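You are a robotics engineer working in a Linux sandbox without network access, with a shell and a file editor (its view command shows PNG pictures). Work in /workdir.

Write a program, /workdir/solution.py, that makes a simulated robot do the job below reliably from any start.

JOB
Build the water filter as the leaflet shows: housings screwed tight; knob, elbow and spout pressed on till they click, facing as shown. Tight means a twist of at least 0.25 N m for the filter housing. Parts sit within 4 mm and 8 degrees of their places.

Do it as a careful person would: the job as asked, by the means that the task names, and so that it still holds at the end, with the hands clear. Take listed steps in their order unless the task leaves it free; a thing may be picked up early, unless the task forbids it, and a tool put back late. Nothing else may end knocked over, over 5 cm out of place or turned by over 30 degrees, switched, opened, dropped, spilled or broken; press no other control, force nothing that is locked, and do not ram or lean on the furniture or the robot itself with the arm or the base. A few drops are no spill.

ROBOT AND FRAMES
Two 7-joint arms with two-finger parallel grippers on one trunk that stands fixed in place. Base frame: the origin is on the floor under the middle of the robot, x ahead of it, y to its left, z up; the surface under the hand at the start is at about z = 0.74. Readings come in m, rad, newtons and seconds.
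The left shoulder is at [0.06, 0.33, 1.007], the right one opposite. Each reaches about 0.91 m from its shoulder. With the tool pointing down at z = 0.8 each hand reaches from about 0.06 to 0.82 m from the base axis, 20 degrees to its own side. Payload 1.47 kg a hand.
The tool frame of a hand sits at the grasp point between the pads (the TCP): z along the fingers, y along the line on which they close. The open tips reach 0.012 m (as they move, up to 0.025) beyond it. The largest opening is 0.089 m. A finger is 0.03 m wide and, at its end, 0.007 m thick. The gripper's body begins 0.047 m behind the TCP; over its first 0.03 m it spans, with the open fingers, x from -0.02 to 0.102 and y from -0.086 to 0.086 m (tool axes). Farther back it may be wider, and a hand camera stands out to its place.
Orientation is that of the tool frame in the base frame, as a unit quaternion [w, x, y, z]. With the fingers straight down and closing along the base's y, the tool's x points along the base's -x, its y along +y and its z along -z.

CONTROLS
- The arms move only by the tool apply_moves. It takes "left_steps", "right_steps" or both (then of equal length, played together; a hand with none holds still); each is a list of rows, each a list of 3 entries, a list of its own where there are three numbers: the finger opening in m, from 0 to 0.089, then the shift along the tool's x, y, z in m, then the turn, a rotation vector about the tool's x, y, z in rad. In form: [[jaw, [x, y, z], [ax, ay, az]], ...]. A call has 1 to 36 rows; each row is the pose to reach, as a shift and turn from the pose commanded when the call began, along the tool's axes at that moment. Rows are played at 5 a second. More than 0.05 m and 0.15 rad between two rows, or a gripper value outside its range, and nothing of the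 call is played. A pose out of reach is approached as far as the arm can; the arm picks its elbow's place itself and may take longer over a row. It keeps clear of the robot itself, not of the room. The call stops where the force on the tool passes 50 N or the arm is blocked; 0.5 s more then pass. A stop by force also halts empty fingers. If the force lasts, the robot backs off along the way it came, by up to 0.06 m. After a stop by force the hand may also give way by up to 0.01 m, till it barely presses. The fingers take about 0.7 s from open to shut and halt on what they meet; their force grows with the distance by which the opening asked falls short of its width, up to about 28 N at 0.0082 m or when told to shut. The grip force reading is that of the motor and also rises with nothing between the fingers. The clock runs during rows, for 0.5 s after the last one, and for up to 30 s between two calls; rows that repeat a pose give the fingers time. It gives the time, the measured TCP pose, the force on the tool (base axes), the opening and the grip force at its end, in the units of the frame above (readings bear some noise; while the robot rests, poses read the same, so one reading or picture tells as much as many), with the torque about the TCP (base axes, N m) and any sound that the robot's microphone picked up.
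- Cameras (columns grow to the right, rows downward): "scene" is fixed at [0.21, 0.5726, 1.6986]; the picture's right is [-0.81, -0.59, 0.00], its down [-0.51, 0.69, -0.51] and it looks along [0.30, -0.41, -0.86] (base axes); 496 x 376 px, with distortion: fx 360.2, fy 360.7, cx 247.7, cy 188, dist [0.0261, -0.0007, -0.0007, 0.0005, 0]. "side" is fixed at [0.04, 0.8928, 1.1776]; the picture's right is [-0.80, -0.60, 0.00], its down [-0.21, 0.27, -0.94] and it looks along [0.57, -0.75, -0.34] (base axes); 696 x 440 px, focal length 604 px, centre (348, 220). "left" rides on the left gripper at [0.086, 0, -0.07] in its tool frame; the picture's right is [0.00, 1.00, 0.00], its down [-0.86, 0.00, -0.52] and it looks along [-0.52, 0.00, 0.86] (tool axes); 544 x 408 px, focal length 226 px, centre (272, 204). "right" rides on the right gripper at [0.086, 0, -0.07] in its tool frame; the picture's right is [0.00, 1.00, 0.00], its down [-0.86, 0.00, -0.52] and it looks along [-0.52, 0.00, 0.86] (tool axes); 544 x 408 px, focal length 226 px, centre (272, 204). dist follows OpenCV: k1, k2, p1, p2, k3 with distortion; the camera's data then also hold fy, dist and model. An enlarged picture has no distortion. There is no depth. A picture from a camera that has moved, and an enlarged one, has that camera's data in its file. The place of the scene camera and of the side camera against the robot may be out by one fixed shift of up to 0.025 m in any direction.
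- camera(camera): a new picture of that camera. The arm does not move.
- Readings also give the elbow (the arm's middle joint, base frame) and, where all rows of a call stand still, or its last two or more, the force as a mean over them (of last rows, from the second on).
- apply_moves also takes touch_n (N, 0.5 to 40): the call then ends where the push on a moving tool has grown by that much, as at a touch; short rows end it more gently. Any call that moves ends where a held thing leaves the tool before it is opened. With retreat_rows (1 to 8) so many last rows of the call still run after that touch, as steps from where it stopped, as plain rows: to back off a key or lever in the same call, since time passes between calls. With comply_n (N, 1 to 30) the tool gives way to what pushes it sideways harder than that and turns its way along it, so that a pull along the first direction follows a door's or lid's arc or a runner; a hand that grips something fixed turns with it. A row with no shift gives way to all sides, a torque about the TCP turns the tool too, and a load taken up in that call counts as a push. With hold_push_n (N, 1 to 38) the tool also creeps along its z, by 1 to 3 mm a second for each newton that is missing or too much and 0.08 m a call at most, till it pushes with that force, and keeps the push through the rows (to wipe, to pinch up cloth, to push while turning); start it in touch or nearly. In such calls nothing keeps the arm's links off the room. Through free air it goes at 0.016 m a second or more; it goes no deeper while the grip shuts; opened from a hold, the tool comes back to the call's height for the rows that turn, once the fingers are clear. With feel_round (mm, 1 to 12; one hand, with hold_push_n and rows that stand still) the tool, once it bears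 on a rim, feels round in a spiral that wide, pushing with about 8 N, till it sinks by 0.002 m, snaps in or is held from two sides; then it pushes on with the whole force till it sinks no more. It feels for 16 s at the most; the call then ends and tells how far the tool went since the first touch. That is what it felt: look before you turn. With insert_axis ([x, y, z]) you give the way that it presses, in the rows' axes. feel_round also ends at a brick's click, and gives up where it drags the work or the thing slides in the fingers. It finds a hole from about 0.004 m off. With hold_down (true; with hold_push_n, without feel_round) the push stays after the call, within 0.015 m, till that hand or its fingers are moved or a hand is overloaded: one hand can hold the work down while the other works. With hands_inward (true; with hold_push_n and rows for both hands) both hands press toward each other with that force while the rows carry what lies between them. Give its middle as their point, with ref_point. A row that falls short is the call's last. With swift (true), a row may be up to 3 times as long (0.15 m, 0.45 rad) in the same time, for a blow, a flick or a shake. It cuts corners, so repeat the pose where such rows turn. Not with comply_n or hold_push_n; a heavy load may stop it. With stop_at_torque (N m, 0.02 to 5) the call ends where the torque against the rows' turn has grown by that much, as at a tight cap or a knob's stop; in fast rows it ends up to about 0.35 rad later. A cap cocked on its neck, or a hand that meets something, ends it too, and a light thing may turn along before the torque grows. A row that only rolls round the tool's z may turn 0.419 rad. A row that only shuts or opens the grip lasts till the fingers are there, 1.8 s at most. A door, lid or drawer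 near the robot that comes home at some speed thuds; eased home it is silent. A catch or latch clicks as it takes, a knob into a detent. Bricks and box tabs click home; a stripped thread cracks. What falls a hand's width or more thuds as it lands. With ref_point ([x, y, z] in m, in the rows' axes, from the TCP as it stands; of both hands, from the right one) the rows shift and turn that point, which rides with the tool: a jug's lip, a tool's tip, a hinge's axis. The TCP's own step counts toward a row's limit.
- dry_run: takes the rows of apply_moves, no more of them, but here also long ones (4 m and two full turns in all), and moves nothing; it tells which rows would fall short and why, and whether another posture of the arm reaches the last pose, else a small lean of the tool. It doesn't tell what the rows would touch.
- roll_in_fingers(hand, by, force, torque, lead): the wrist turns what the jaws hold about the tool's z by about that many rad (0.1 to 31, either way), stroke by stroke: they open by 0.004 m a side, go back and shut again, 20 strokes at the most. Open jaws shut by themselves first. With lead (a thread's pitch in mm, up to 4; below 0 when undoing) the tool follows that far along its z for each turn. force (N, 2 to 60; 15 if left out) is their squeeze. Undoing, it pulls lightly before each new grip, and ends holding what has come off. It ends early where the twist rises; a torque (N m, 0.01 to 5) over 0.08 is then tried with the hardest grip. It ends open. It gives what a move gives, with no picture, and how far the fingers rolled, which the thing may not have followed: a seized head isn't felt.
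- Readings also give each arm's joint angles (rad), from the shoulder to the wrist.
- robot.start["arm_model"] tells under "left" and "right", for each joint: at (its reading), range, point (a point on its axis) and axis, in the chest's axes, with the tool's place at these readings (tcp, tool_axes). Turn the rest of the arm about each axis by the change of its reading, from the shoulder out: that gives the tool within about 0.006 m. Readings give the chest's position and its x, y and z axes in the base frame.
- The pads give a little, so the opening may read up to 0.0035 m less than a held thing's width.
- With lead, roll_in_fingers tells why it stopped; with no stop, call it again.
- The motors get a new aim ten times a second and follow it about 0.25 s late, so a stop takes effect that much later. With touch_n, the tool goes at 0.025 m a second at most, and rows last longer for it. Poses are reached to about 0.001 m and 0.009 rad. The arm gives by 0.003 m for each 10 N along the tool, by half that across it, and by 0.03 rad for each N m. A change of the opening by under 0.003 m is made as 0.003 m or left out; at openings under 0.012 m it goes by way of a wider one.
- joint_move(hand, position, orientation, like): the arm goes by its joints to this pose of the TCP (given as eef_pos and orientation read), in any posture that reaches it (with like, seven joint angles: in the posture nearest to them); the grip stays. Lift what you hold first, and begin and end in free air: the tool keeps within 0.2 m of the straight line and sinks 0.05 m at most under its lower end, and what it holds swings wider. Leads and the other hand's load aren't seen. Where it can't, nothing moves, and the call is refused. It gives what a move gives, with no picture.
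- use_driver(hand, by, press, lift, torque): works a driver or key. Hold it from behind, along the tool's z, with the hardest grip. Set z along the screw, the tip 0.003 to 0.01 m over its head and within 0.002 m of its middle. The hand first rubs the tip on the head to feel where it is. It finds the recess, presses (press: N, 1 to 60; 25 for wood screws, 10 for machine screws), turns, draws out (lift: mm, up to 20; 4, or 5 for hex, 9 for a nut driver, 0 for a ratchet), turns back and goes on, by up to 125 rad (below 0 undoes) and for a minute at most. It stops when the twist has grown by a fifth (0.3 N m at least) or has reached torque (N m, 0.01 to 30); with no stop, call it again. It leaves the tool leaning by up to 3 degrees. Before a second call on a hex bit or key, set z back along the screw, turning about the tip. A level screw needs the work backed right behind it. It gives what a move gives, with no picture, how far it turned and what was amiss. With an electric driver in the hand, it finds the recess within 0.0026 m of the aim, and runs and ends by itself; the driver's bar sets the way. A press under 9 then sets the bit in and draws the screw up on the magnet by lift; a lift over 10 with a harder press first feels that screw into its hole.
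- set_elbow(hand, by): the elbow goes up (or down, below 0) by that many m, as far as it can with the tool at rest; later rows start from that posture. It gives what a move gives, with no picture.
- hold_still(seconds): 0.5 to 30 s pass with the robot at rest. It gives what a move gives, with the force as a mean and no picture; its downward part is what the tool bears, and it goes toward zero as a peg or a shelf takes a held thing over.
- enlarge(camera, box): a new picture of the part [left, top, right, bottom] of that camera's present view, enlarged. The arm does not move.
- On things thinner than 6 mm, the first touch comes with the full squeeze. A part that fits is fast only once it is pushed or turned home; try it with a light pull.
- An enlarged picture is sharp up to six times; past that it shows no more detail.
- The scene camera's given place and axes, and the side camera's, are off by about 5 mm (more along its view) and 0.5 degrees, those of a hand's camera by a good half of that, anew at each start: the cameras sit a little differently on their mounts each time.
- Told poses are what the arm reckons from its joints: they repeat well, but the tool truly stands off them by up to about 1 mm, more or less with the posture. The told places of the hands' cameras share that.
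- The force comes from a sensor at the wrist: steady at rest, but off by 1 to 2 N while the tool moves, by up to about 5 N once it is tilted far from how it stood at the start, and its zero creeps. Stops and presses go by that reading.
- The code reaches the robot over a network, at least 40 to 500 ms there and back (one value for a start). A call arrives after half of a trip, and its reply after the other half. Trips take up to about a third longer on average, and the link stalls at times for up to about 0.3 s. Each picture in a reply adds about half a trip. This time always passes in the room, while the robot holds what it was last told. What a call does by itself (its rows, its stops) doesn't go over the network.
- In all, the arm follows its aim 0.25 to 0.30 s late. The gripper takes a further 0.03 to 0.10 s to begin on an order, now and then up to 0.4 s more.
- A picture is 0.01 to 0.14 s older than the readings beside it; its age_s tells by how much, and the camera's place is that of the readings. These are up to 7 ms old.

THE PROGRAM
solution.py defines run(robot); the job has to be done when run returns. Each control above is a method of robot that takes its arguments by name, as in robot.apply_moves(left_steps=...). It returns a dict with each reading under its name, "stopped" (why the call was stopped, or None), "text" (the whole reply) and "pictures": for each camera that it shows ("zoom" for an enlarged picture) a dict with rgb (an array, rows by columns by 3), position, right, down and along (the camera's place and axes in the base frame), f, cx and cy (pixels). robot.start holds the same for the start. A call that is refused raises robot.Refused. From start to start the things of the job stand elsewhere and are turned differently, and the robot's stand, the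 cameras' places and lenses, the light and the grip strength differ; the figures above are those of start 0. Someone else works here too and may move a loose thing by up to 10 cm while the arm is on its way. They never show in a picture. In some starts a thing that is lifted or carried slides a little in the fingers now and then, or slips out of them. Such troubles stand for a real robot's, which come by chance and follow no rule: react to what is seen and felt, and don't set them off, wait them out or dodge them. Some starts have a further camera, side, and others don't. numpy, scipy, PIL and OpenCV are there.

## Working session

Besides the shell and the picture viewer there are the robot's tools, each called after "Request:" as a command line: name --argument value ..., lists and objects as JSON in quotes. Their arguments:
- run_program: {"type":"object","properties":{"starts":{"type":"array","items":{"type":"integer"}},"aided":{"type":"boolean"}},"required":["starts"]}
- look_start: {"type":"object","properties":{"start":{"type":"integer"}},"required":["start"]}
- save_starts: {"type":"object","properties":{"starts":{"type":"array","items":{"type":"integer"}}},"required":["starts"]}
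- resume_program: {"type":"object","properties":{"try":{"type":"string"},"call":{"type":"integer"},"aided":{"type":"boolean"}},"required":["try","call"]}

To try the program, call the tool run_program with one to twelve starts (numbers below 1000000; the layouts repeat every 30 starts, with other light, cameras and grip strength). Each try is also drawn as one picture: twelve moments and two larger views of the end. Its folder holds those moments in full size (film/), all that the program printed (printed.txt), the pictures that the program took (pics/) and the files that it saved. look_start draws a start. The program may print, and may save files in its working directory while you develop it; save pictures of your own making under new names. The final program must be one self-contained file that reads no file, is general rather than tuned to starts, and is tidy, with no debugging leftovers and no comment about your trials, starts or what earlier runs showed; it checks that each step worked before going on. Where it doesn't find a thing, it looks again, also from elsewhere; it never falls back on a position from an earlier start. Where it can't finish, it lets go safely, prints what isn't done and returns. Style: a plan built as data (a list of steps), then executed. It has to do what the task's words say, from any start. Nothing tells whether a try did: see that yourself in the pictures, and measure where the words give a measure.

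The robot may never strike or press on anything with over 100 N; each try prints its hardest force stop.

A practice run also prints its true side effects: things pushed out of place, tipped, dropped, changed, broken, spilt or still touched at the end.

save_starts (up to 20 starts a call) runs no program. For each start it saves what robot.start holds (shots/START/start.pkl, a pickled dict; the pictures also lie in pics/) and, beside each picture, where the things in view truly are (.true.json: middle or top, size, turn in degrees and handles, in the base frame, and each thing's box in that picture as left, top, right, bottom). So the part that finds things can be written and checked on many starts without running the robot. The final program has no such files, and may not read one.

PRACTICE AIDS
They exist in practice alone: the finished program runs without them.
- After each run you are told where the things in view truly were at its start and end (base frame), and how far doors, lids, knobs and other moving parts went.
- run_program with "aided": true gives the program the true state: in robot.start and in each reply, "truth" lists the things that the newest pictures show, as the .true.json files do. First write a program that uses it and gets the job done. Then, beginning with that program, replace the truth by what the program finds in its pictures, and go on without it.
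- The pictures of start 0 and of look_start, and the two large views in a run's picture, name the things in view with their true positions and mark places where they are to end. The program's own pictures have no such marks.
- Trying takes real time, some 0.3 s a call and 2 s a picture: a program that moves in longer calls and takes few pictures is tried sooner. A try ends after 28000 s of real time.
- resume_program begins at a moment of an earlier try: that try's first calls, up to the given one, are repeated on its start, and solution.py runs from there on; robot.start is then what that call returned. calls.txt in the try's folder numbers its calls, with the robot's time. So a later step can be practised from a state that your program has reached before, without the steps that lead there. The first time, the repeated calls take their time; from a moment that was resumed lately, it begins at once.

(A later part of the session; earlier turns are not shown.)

```bash
cd /workdir && cat src/60_planning.py
```

```text
# ---------------------------------------------------------------- choosing grips and paths

NEAR, UNREACHED = 0.016, -0.004
DETOURS = (0, -0.07, 0.07, -0.14, 0.14, -0.21, 0.21)
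YAWS = np.arange(0, 360, 15)
SPINS = np.array([turn(Z, yaw * DEG) for yaw in YAWS])
LEANS = np.array([turn(Y, lean * DEG) for lean in range(-60, 61, 20)])
Grip = namedtuple("Grip", "hold pitch width opening loose yaws cost rough", defaults=[False])
Move = namedtuple("Move", "cost hand thing grip hold target")
Target = namedtuple("Target", "pose mate short depth upright_tool spins", defaults=(None, 0.0, 0.0, False, None))


@lru_cache(None)
def hand_points(millimetres):
    """Points over the hand at a jaw opening, and the room that each should be given."""
    fingers = [carry(s.pose, s.surface(4 * MM if k % 4 < 2 else 7 * MM))
               for k, s in enumerate(finger_solids(millimetres * MM))]
    points = np.vstack(fingers + [carry(s.pose, s.surface(11 * MM)) for s in HAND_BODY])
    return points, np.interp(points[:, 2], (-0.15, -0.05, 0), (12 * MM, 4 * MM, 0))


def ways_to(hand, goal):
    """The corners of ways to a goal, the lowest first; a load rather goes round tall things than over them."""
    yield [goal]
    across = unit(np.cross(Z, (goal - hand.aim)[:3, 3]))
    shapes = product((0, 0.03, 0.06, 0.08, 0.1, 0.15, 0.2, 0.26), (0, 0.07), DETOURS if hand.held else [0])
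    for rise, back, aside in sorted(shapes, key=lambda shape: shape[0] + 0.2 * abs(shape[2])):
        top = max(hand.aim[2, 3], goal[2, 3]) + rise
        first, last = (pose(-back * unit((T[:3, 3] - hand.shoulder) * (1, 1, 0))) @ raised(T, top - T[2, 3])
                       for T in (hand.aim, goal))
        straight = hand.between(first, last)
        bend = pose(aside * across) @ straight[(len(straight) - 1) // 2]
        if not aside:
            yield [first, last, goal]
        elif hand.strain(bend) < 5:
            yield [first, bend, last, goal]


class Room:
    """The scene as obstacles."""

    def __init__(self, scene, but=()):
        self.obstacles = [(thing, thing.cloud.min(0) - NEAR - 0.01, thing.cloud.max(0) + NEAR + 0.01,
                           [(inverse(T @ s.pose), s) for T, s in thing.placed_solids()])
                          for thing in scene.things if thing not in but]

    def gaps(self, points, margins):
        """The least distance from the points to the table (under None) and to each thing near them."""
        gaps, low, high = {None: (points[:, 2] - margins).min() - TABLE}, points.min(0), points.max(0)
        for thing, first, last, solids in self.obstacles:
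            if (first < high).all() and (last > low).all():
                near = ((points > first) & (points < last)).all(1)
                if near.any():
                    gaps[thing] = min((s.depth(carry(back, points[near])) - margins[near]).min() for back, s in solids)
        return gaps

    def hand_gaps(self, T, opening, load=None):
        points, margins = hand_points(round(opening / MM))
        if load is not None:
            points, margins = np.vstack([points, load]), np.concatenate([margins, np.zeros(len(load))])
        return self.gaps(carry(T, points), margins)

    def crowding(self, T, opening, meant=(), shut=None):
        """A cost for bringing the hand down to T; infinite if it would touch something.

        The first of the things meant is the one that the fingers shut on there, and lift straight up.
        """
        gaps, stages = {}, [(drawn_back(T, height), opening, ()) for height in (0, 0.012, 0.03, 0.055)]
        stages += [(raised(T, height), opening, meant[:1]) for height in (0.02, 0.045) if T[2, 2] > -0.99]
        for P, jaw, gripped in stages + [(T, shut, meant[:1])] * bool(shut):
            for thing, gap in self.hand_gaps(P, jaw).items():
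                if thing not in gripped:
                    gaps[thing] = min(gap, gaps.get(thing, 1))
                    if gap < 0.5 * MM and (thing is None or thing.kind.sure):
                        return np.inf
        return sum(2 * ramp(gap, 3 * MM, 0) ** 2 if thing is None or thing in meant or thing.kind is RACK
                   else 4 * ramp(gap, 6 * MM, 0) ** 2 + 12 * ramp(gap, 2.5 * MM, 0) if thing.kind in (BASE, STAND)
                   else 5 * ramp(gap, NEAR, 0) ** 3 for thing, gap in gaps.items())

    def path(self, hand, goal, opening):
        """Poses that take the hand and what it holds to the goal, as low as is clear and in the arm's reach."""
        load = carry(hand.hold, hand.held.kind.cloud) if hand.held else None
        ends = [self.hand_gaps(T, opening, load) for T in (hand.aim, goal)]
        best = (-np.inf, None)
        for route in ways_to(hand, goal):
            poses, here = [], hand.aim
            for corner in route:
                if distance(here, corner) > MM or corner is goal:
                    poses, here = poses + hand.between(here, corner, 0.04) + [corner], corner
            worst = 0.0 if hand.stretch(np.array(poses)).max() < max(0.99, hand.stretch(goal) + 0.005) else UNREACHED
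            for A, B in zip([hand.aim] + poses, poses):
                for T in hand.between(A, B, 0.021, 0.1):
                    gaps = self.hand_gaps(T, opening, load)
                    worst = min([worst] + [gap - min(NEAR, *(end.get(thing, 1) - MM for end in ends))
                                           for thing, gap in gaps.items()])
                if worst < best[0]:
                    break
            if worst > max(best[0], UNREACHED) and hand.short_row(poses[::1 + len(poses) // 37]):
                worst = UNREACHED
            if worst > best[0]:
                best = (worst, poses)
            if worst >= 0:
                break
        return best[1]


def grips(width, span, wanted, pitches, tips, aside=0, yaws=YAWS, slack=14, loosen=9, spin=0, corner=None):
    """Ways to grip across a part's upright axis, in mm and degrees.

    The pads are to cover a wanted length of the span of heights. tips lists the heights at which
    the axis may pass the fingers' ends; a pitch of 90 grips the side, and one of 180 the foot.
    """
    result, axis = [], np.arange(span[0] + 0.5, span[1])[:, None] * Z * MM
    reach = tip_reach(width * MM)
    for pitch, tip in product(pitches, tips):
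        slant = min(abs(pitch), 180 - abs(pitch))
        corners = (0,) if slant in (0, 90) else (0, 7, 13) if slant <= 30 else (0, -4, -8)
        for off, deep in product(corners if corner is None else [corner], (3, 6, 11) if slant == 90 else (0,)):
            height, side = (tip, np.sign(pitch)) if abs(pitch) <= 90 else (sum(span) - tip, -np.sign(pitch))
            hold = (turn(Z, spin * DEG) @ shift(0, aside * MM, height * MM) @ DOWNWARD @ turn(Y, pitch * DEG)
                    @ shift(side * off * MM, 0, deep * MM - reach))
            x, _, z = carry(inverse(hold), axis).T
            covered = np.sum((np.abs(x) < PAD_HALF) & (z < reach) & (z > reach - 36 * MM))
            if covered >= 0.45 * wanted:
                cost = 6 * max(1 - covered / wanted, 0) + 0.04 * abs(off) + (3 / deep if deep else 0)
                result += [Grip(hold, pitch, width * MM, min((width + room) * MM, WIDEST), (width + loosen) * MM,
                                yaws, cost + extra) for room, extra in ((slack, 0), (7, 1.5))]
    return result


def end_grips(length, depths):
    """Ways to grip a lying part by its two ends, with the fingertips at these depths past its axis, in mm."""
    return [Grip(frame((0, 0, length / 2 * MM), X, way * Y) @ shift(off * MM, 0, deep * MM - tip_reach(length * MM)),
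                 90, length * MM, (length + 12) * MM, (length + 9) * MM, YAWS, 3 + 3 / deep + 0.1 * abs(off))
            for way, off, deep in product((-1, 1), (-9, 0, 9), depths)]


SLIGHT, STEEP = (0, -10, 10, -20, 20, -30, 30), (-40, 40, -50, 50, -60, 60)
SIDEWAYS, FROM_FOOT = (-90, 90), (-120, 120, -130, 130, -140, 140, -150, 150)
GRIPS = {RING: [grip for side in (-1, 1) for width, pitches, tips, corner in (
                    (10.5, [0], (-1.2, 0.7), 0), (7.8, (-10, 10), [-1], 5), (6.2, (-20, 20), [-1.2], 9.5))
                for grip in grips(width, (0, 4), 4, pitches, tips, side * (28 - width / 2),
                                  slack=19.5 - width, loosen=15 - width, corner=corner)],
         PLUG: grips(30, (8, 18), 8, SLIGHT + STEEP + FROM_FOOT, (9.5, 11, 12.5))
         + grips(30, (8, 18), 8, FROM_FOOT, (11,), corner=14),
         HOUSING: grips(52, (13, 98), 28, SLIGHT + STEEP + FROM_FOOT, (66, 52))
         + grips(52, (13, 98), 28, SIDEWAYS, (45, 65)),
         KNOB: grips(28, (0, 19), 13, SLIGHT + STEEP + FROM_FOOT, (3, 6, 9)) + grips(28, (0, 19), 13, SIDEWAYS, (9,))
         + end_grips(19, (7,)),
         CUP: grips(55, (0, 20), 11, SLIGHT, (7, 10, 13)),
         GRATE: grips(55, (5, 15), 8, SLIGHT, (6.5, 8, 10)),
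         ELBOW: grips(19, (16, 40), 20, SLIGHT + STEEP, (19, 22), yaws=(90, 270))
         + grips(19, (16, 40), 20, SIDEWAYS, (28,), yaws=(90, 270))
         + [grip for side, spin, (pitches, tips) in product((-1, 1), (-9.6, 0, 9.6),
                                                            ((SLIGHT + STEEP, (22, 25)), (SIDEWAYS, (28,))))
            for grip in grips(39.5, (27, 37), 9, pitches, tips, side * 10.3, (90 - side * 90,), spin=spin)]
         + [grip for spin in (-9.6, 0, 9.6)
            for grip in grips(19, (16, 25), 8, SIDEWAYS, (9,), yaws=(0, 180), spin=spin, slack=12)]
         + end_grips(42, (3, 6)),
         SPOUT: grips(9.4, (30, 97), 17, STEEP[2:], (45,), yaws=(90, 270), slack=16)
         + [grip._replace(cost=grip.cost + 3)
            for grip in grips(9.4, (30, 97), 17, SLIGHT[-2:] + STEEP, (45, 65), slack=16)],
         **dict.fromkeys(CARTRIDGES.values(), grips(35, (0, 74), 28, SLIGHT + STEEP + FROM_FOOT, (44, 30))
                         + grips(35, (0, 74), 28, SIDEWAYS, (37,)) + end_grips(74, (4, 9)))}


def best_move(hands, thing, target, scene):
    """The cheapest hand and grip with which to take a thing to a target, or None.

    The target's spins tell what it costs to leave the thing turned about its own axis, for each of the YAWS.
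    Room for the hand is checked only where the choice hangs on it.
    """
    choice = [grip for grip in GRIPS[thing.kind] if grip.pitch == 0 or not target.upright_tool]
    holds = SPINS @ np.array([grip.hold for grip in choice])[:, None]
    tools = np.stack([thing.pose @ holds, target.pose @ holds], axis=1)
    rooms = (Room(scene), Room(scene, [thing]))
    lean, slant = np.arccos(np.clip(-tools[..., 2, 2], -1, 1)), np.abs(tools[..., 2, 1])
    costs = np.where((lean > 72 * DEG) | (slant > 0.52), np.inf, (lean / (30 * DEG)) ** 2 + (slant / 0.25) ** 2)
    costs[:, 0] += [np.where(np.isin(YAWS, grip.yaws), grip.cost, np.inf) for grip in choice]
    strains, unchecked = np.stack([hand.strain(tools) for hand in hands], axis=1), np.full(costs.shape, 0.4)
    spins = np.where((YAWS == 0) | thing.kind.round, 0, np.inf) if target.spins is None else target.spins
    spun = circulant(spins).T

    def cheapest(g):
        ends = strains[g] + costs[g] + unchecked[g]
        totals = ends[:, 0, :, None] + ends[:, 1, None, :] + spun
        return totals.min(), *np.unravel_index(totals.argmin(), totals.shape), g

    queue = sorted(map(cheapest, range(len(choice))))
    while np.isfinite(queue[0][0]):
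        total, h, a, b, g = queue[0]
        if not unchecked[g, 0, a] and not unchecked[g, 1, b]:
            return Move(total - spun[a, b] + 2 * distance(thing.pose, target.pose), hands[h], thing, choice[g],
                        holds[g, a], target._replace(pose=target.pose @ SPINS[b] @ SPINS[a].T))
        end, k, opening = (0, a, choice[g].opening) if unchecked[g, 0, a] else (1, b, choice[g].loose)
        costs[g, end, k] += rooms[end].crowding(tools[g, end, k], opening, (thing, target.mate), choice[g].width)
        unchecked[g, end, k] = 0
        heapreplace(queue, cheapest(g))
    return None


def free_spots(scene, thing, count):
    """Clear places on the table, well apart, if possible where both hands reach."""
    spots = np.array(list(product(np.arange(0.31, 0.66, 0.015), np.arange(-0.45, 0.46, 0.015))))
    taken = np.vstack([other.cloud[:, :2] for other in scene.things if other is not thing])
    room = KDTree(taken).query(spots)[0] - thing.kind.reach
    merit = np.minimum(room, 0.05) - 0.12 * np.abs(spots[:, 1]) - 0.1 * np.abs(spots[:, 0] - 0.42)
    merit[room < 0.01] -= 1
    for _ in range(count):
        spot = spots[merit.argmax()]
        merit[np.linalg.norm(spots - spot, axis=1) < 0.09] -= 2
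        yield shift(*spot, TABLE)


def find_route(hands, thing, target, scene):
    """The cheapest list of moves that brings a thing to the target, or [] if there is none.

    On the way the thing may be laid down anew, and stood up: on the table, or loosely in its seat.
    """
    def leg(start, goal):
        actual, thing.pose = thing.pose, start
        move = best_move(hands, thing, goal, scene)
        thing.pose = actual
        return move

    def direct(start):
        return list(filter(None, [leg(start, target)]))

    def by_way_of(stops, onward, start):
        firsts = sorted(filter(None, (leg(start, stop) for stop in stops)), key=lambda move: move.cost)
        best = []
        for first in firsts:
            if route_cost([first]) + 4 < route_cost(best):
                rest = onward(first.target.pose)
                best = min(best, rest and [first] + rest, key=route_cost)
        return best

    @lru_cache(None)
    def standing():
        if thing.kind.round:
            return [Target(spot) for spot in spots]
        return [target._replace(spins=np.array([route_cost(direct(target.pose @ spin)) for spin in SPINS]))]

    def standing_up(start):
        best = direct(start)
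        return best if route_cost(best) < 11 else min(best, by_way_of(standing(), direct, start), key=route_cost)

    spots = list(free_spots(scene, thing, 4))
    rests = [rest for k, rest in enumerate(thing.kind.rests) if k < 2 or rest[2, :3] @ thing.pose[2, :3] > 0.99]
    lying = [Target(spot @ turn(Z, yaw * DEG - heading(rest[:3, 2])) @ rest)
             for spot, rest, yaw in product(spots[:3], rests, (130, 180, 230)) if abs(rest[2, 2]) < 0.3]
    best = standing_up(thing.pose)
    return best if route_cost(best) < 24 else min(best, by_way_of(lying, standing_up, thing.pose), key=route_cost)


def route_cost(moves):
    return sum(move.cost + 4 for move in moves) if moves else np.inf


def waists(thing):
    """The round sections of a thing: frames that have z along their axes, each with its width between the pads."""
    for T, solid in thing.placed_solids():
        if isinstance(solid, Hoop):
            cord = frame((solid.radius - 5.25 * MM, 0, solid.high / 2), Y, X)
            yield from ((T @ spin @ cord, 10.5 * MM) for spin in SPINS)
        else:
            heights = np.linspace(solid.low, solid.high, int((solid.high - solid.low) / 0.02) + 3)[1:-1]
            yield from ((T @ solid.pose @ shift(z=height), 2 * solid.radius) for height in heights)


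def pinches(thing):
    """Rough grips across any section of a thing as it lies, from above or aslant."""
    for (W, width), spin in product(waists(thing), SPINS):
        across = (W @ spin)[:3, 1]
        if abs(across[2]) < 0.55:
            upright = inverse(thing.pose) @ frame(W[:3, 3], across * across[2] - Z, np.cross(Z, across))
            cost = (across[2] / 0.25) ** 2 + 30 * np.linalg.norm(W[:3, 3] - thing.middle)
            for lean, off, deep in product(LEANS, (0, -7, 7, -13, 13), (3, 7, 14)):
                hold = upright @ lean @ shift(off * MM, 0, deep * MM - tip_reach(width))
                yield from (Grip(hold, None, width, min(width + room * MM, WIDEST), width + 9 * MM, None,
                                 cost + 12 / deep + 0.15 * abs(off) + 30 / room, True) for room in (9, 22))


def way_out(hands, thing, scene):
    """A move that pinches a thing wherever the fingers fit and lays it on the free table, or None.

    The tool leans there so that the thing comes as near as it can to a way of resting.
    """
    choice, room = list(pinches(thing)), Room(scene)
    holds = np.array([grip.hold for grip in choice])
    tools, leaned = thing.pose @ holds, DOWNWARD @ LEANS[:, None]
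    ends = ((thing.kind.off_rest(leaned @ np.linalg.inv(holds)) / (25 * DEG)) ** 2 + 8 * (1 + leaned[..., 2, 2]))
    costs = np.stack([hand.strain(tools) for hand in hands]) + ends.min(0) + 8 * (1 + tools[:, 2, 2])
    costs += [grip.cost for grip in choice]
    best = (np.inf, None, None)
    for g in np.argsort(costs.min(0)):
        if costs[:, g].min() >= min(best[0], 45):
            break
        if room.hand_gaps(tools[g], choice[g].width + 3 * MM).get(thing, 0) > -MM:
            total = costs[:, g].min() + room.crowding(tools[g], choice[g].opening, (thing,), choice[g].width)
            best = min(best, (total, hands[costs[:, g].argmin()], g), key=lambda one: one[0])
    total, hand, g = best
    if hand is None:
        return None
    grip, lean, room = choice[g], leaned[ends[:, g].argmin(), 0], Room(scene, [thing])
    load = carry(lean @ inverse(grip.hold), thing.kind.cloud)
    lowest = min(load[:, 2].min(), carry(lean, hand_points(round(grip.loose / MM))[0])[:, 2].min() - 2 * MM)
    T = min((spot @ spin @ shift(*-load[:, :2].mean(0), -lowest) @ lean
             for spot in free_spots(scene, thing, 4) for spin in SPINS),
            key=lambda T: hand.strain(T) + room.crowding(raised(T, 0.012), grip.loose) + 4 * distance(T, thing.pose))
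    return Move(total, hand, thing, grip, grip.hold, Target(T @ inverse(grip.hold)))
```

View /workdir/runs/032_start440/film.png

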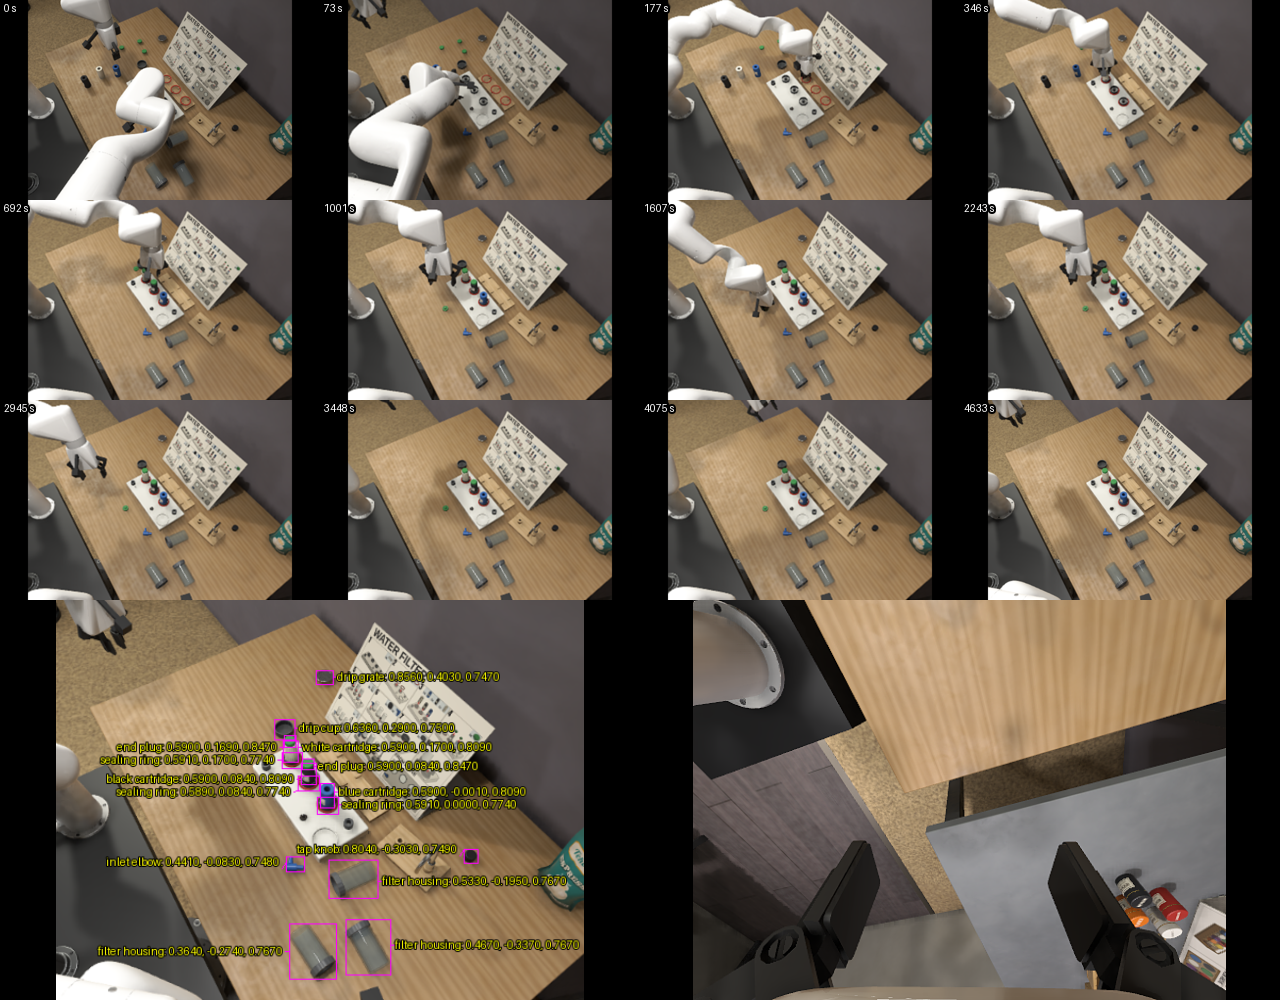

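```bash
cd /workdir; ls exp | head -80; grep -n "PLUG" src/*.py; sed -n 1,140p src/30_parts.py
```

```text
calib.pkl
dbg.py
e1.py
e10.py
e16.py
e17.py
e18.py
e19.py
e2.py
e20.py
e3.py
e4.py
e5.py
e6.py
e7.py
e8.py
e9.py
lib0.py
scenes0.pkl
scenes6.pkl
src/30_parts.py:107:PLUG = Kind("end plug", [Tube(7, 0.8, 9, bevel=0.1, edges="foot sides"), Tube(14.9, 9.1, 16.9, colour="green", bevel=0),
src/47_scene.py:8:LOOSE_KINDS = [*CARTRIDGES.values(), *[PLUG] * 3, *[HOUSING] * 3, KNOB, ELBOW, CUP, GRATE]
src/60_planning.py:146:         PLUG: grips(30, (8, 18), 8, SLIGHT + STEEP + FROM_FOOT, (9.5, 11, 12.5))
src/80_steps.py:158:    *(Step(f"plug into the {cartridge.name}", PLUG, cartridge, shift(z=66 * MM), 0, 8, lay_in)
# ---------------------------------------------------------------- the parts

class Kind:
    """The shape of a part, upright as it is built in, and the ways it can lie on a top.

    The first two rests are the steady ones. Hints are shapes that only tell which colour is to be seen there.
    """

    def __init__(self, name, solids, rests=(), round_=True, hints=(), sure=True):
        self.name, self.solids, self.round, self.sure = name, solids, round_, sure
        self.cloud = np.vstack([carry(s.pose, s.surface(7 * MM)) for s in solids])
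        self.centre = (self.cloud.min(0) + self.cloud.max(0)) / 2
        self.reach = np.linalg.norm(self.cloud - self.centre, axis=1).max()
        self.height = self.cloud[:, 2].max()
        self.rests = [self.resting(R) for R in rests]
        tinted = [s for s in (*solids, *hints) if s.colour]
        self.colours = [(colour, np.vstack([carry(s.pose, s.filling()) for s in tinted if s.colour == colour]))
                        for colour in sorted({s.colour for s in tinted})]

    def tints(self, T):
        """The colours to be seen at a pose, each with its points; glass that stands shows only at its top."""
        lowest = 0.9 * self.height if T[2, 2] > 0.9 else -np.inf
        return [(colour, carry(T, points[points[:, 2] > lowest] if colour == "glass" else points))
                for colour, points in self.colours]

    def resting(self, R):
        """The pose, turned by R, that has its middle over the origin and rests on z = 0."""
        middle = carry(R, self.centre)
        lowest = min(carry(R @ s.pose, s.surface(1.5 * MM))[:, 2].min() for s in self.solids)
        return shift(-middle[0], -middle[1], -lowest) @ R

    def off_rest(self, T):
        """The angle between poses and the nearest way of resting on a top."""
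        ups = np.array([rest[2, :3] for rest in self.rests])
        if self.round:
            return np.abs(np.arccos(np.clip(T[..., 2, 2:3], -1, 1)) - np.arccos(ups[:, 2])).min(-1)
        return np.arccos(np.clip(T[..., 2, :3] @ ups.T, -1, 1)).min(-1)

    def tipped(self):
        """Poses in which a part may lean on others or, unless its two ends are alike, lie the wrong way up."""
        pitches = range(0, 181 if len(self.solids) > 1 else 91, 18)
        turns = (product(pitches, [0]) if self.round
                 else {*product(pitches, (90, 270)), *product((72, 90, 108), range(0, 360, 18))})
        rests = [self.resting(turn(Y, pitch * DEG) @ turn(Z, roll * DEG)) for pitch, roll in turns]
        return [raised(T, TABLE + height * MM) for T in rests for height in (0, BOARD, DECK)]


class Thing:
    """A part on the table.

    haunts are the poses that it was lately taken from or brought to, mirages the places where
    a closer look did not find it, and screwed is how far (rad) it has been turned down a thread.
    """

    def __init__(self, kind, T):
        self.kind, self.pose, self.haunts, self.mirages = kind, T, [], []
        self.built_in = self.fast = self.strayed = False
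        self.screwed = 0.0

    @property
    def middle(self):
        return carry(self.pose, self.kind.centre)

    @property
    def cloud(self):
        return carry(self.pose, self.kind.cloud)

    @property
    def leans(self):
        return self.pose[2, 2] < 0.99 and self.kind.off_rest(self.pose) > 8 * DEG

    def sits_at(self, seat):
        askew = (angle_between(self.pose[:3, 2], seat[:3, 2]) if self.kind.round
                 else np.linalg.norm(rotation_vector(self.pose, seat)))
        return distance(self.pose, seat) < 4 * MM and askew < 7 * DEG

    def placed_solids(self):
        return [(self.pose, solid) for solid in self.kind.solids]


def spout_solids():
    bend = np.linspace(0, np.pi, 11)
    course = [(0, 0, 30)] + [(35.5 * np.cos(a) - 35.5, 0, 103 + 35.5 * np.sin(a)) for a in bend]
    course = np.array(course + [(-71, 0, 89)], float)
    pipe = [Tube(4.6, 0, np.linalg.norm(b - a), at=a, axis=b - a, edges="sides", colour="busy")
            for a, b in zip(course, course[1:])]
    return [Tube(5.5, -16, 0, bevel=0.6, edges="foot sides"), Tube(8.8, 0, 30)] + pipe


UPRIGHT, ON_SIDE, UPSIDE_DOWN = np.eye(4), turn(Y, 90 * DEG), turn(Y, 180 * DEG)
DECK = 32
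NECKS = [(0, 85), (0, 0), (0, -85)]
INLET, OUTLET, VALVE, CUP_SEAT = (-71, 100), (10, -165), (-71.3, -85), (-61.2, -165)

PLINTH = ((-98.3, 48.3), (-197.2, 127.3), (0, DECK))
OUTLINE = Kind("outline of the base", [Block(*PLINTH, edges="top")], round_=False)
BASE = Kind("base", [Block(*PLINTH, colour="white")]
            + [Tube(22, 0, 14.5, 19.8, at=(*at, DECK), colour="dark") for at in NECKS]
            + [Tube(7, 0, 17, at=(*at, DECK), edges="") for at in NECKS]
            + [Tube(12, 0, 17, 5.8, at=(*at, DECK), colour="dark") for at in (INLET, OUTLET)]
            + [Tube(9.8, 0, 2, at=(*VALVE, DECK)), Tube(3.5, 2, 16, at=(*VALVE, DECK), edges=""),
               Tube(31.5, 0, 5.5, 28.7, at=(*CUP_SEAT, DECK), edges="")], [UPRIGHT], round_=False)
RING = Kind("sealing ring", [Hoop(28, 0, 4, 22.5, colour="red")], [UPRIGHT])
CARTRIDGES = {name: Kind(name + " cartridge", [Tube(17.5, 0, 74, 7.7, colour=side)], [UPRIGHT, ON_SIDE],
                         hints=[Tube(17.5, 72, 74, 7.7, colour=top)])
              for name, side, top in (("white", "pale", "white"), ("black", "dark", "grey"), ("blue", "blue", "blue"))}
PLUG = Kind("end plug", [Tube(7, 0.8, 9, bevel=0.1, edges="foot sides"), Tube(14.9, 9.1, 16.9, colour="green", bevel=0),
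                         Tube(6.2, 0, 9, edges=""), Tube(13.8, 8, 18, edges="")],
            [UPRIGHT, ON_SIDE, UPSIDE_DOWN, turn(Y, 45 * DEG)])
HOUSING = Kind("filter housing", [Tube(28.5, 0, 14, 24, colour="dark"), Tube(26, 14, 95.4, colour="glass", bevel=0.2),
                                  Tube(22.5, 94, 98, colour="glass", edges="")],
               [UPRIGHT, turn(Y, 91.7 * DEG), UPSIDE_DOWN])
KNOB = Kind("tap knob", [Tube(14, 0, 19, colour="dark", bevel=0.6)], [UPRIGHT, ON_SIDE])
ELBOW = Kind("inlet elbow", [Tube(5.5, 0, 16, colour="blue", bevel=0.6),
                             Tube(9.5, 16, 39.5, colour="blue", bevel=0.1),
                             Tube(7.3, 39.5, 42, edges="top"),
                             Tube(6.5, 8, 17, at=(0, 0, 32), axis=Y, colour="blue", bevel=0.1),
                             Tube(4.5, 17, 30, at=(0, 0, 32), axis=Y, colour="blue", bevel=0.6)],
             [turn(X, 90 * DEG) @ turn(Z, side * roll * DEG) for roll in (99.6, 10.5, 31, 52) for side in (1, -1)],
             round_=False)
CUP = Kind("drip cup", [Tube(28, 0, 20, 25.3, colour="dark"), Tube(25.3, 0, 2, colour="dark", edges="")], [UPRIGHT])
GRATE = Kind("drip grate", [Tube(24.8, 0, 5, edges="underside"), Tube(28, 5, 13, edges="underside"),
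                            Tube(27.2, 13, 15, colour="steel", edges="top")], [UPRIGHT])
SPOUT = Kind("spout", spout_solids(), [turn(X, 90 * DEG), turn(X, -90 * DEG)], round_=False)

BOARD = 11.7
RACK = Kind("ring rack", [Block((-34, 34), (-126, 126), (0, BOARD), edges="top")]
            + [Block((side * 13, side * 35), (y - 3, y + 3), (BOARD, 20))
               for side in (-1, 1) for y in (-85, 0, 85)], round_=False)
STAND = Kind("spout stand", [Block((-45, 45), (-35, 125), (0, BOARD), edges="top"),
                             Tube(10, BOARD, 28), Tube(10, BOARD, 28, 5.8, at=(0, 90, 0))], round_=False)
SLOPE = turn(Y, -55 * DEG)
LEAFLET = Kind("leaflet", [Block((0, 320), (-210, 210), (-3, 0), SLOPE, edges="top"),
                           Block((0, 180), (-210, 210), (0, 3))], round_=False,
               hints=[Block((5, 90), (-230, 230), (-1, 0), SLOPE, "grey"),
                      Block((-16, -6), (-210, 210), (0, 1), colour="wood")]
               + [Block((0, 90), (side * 218, side * 230), (-1, 0), SLOPE, "wood") for side in (-1, 1)])
```

```bash
cd /workdir && python3 - <<'E'
import cv2,numpy as np
ids=[385,388,391,397,409,419,439,442,445,459,462,465,487,491,494,513,516,519,539,542]
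ims=[]
for i in ids:
    im=cv2.resize(cv2.imread(f'runs/032_start440/pics/{i:03d}_zoom.png'),(400,300),interpolation=cv2.INTER_AREA)
    cv2.putText(im,str(i),(5,22),0,0.7,(0,255,255),2); ims.append(im)
cv2.imwrite('/tmp/m.png',np.vstack([np.hstack(ims[i:i+5]) for i in range(0,len(ims),5)]))
E
sed -n 330,440p runs/032_start440/calls.txt | awk '{printf "%s:%s:%s  ", $1,$2,substr($4,1,3)}'
```

```text
330:567.1:app  331:568.8:app  332:570.3:app  333:572.8:app  334:573.4:dry  335:573.8:dry  336:576.8:app  337:578.3:app  338:578.6:dry  339:580.5:app  340:581.0:enl  341:581.5:dry  342:583.6:app  343:584.0:enl  344:584.5:dry  345:586.2:app  346:586.6:enl  347:617.1:dry  348:617.5:dry  349:620.4:app  350:621.5:app  351:621.9:enl  352:622.7:dry  353:623.8:app  354:627.3:app  355:629.0:app  356:630.7:app  357:632.4:app  358:633.9:app  359:636.5:app  360:637.0:dry  361:641.3:app  362:642.4:app  363:642.7:enl  364:644.9:app  365:646.6:app  366:648.3:app  367:650.8:app  368:653.4:app  369:656.7:app  370:658.0:app  371:661.1:app  372:661.5:enl  373:692.1:dry  374:692.5:dry  375:697.8:app  376:698.9:app  377:702.5:app  378:704.1:app  379:705.9:app  380:707.4:app  381:709.9:app  382:710.5:dry  383:716.1:app  384:722.5:app  385:723.8:app  386:727.1:app  387:728.8:app  388:729.2:dry  389:731.2:app  390:731.6:enl  391:732.1:dry  392:734.2:app  393:734.6:enl  394:735.0:dry  395:736.7:app  396:737.0:enl  397:767.5:dry  398:767.9:dry  399:770.0:app  400:771.1:app  401:774.7:app  402:776.4:app  403:778.1:app  404:779.6:app  405:781.1:app  406:782.8:app  407:783.2:dry  408:785.3:app  409:785.6:enl  410:786.2:dry  411:788.3:app  412:788.6:enl  413:789.2:dry  414:790.8:app  415:791.2:enl  416:821.7:dry  417:822.1:dry  418:827.4:app  419:828.9:app  420:830.1:app  421:833.7:app  422:835.4:app  423:837.0:app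  424:838.7:app  425:840.2:app  426:842.7:app  427:843.1:dry  428:848.0:app  429:849.5:app  430:855.9:app  431:857.2:app  432:860.5:app  433:861.9:app  434:862.3:dry  435:864.2:app  436:864.6:enl  437:865.1:dry  438:867.2:app  439:867.7:enl  440:868.3:dry  
```

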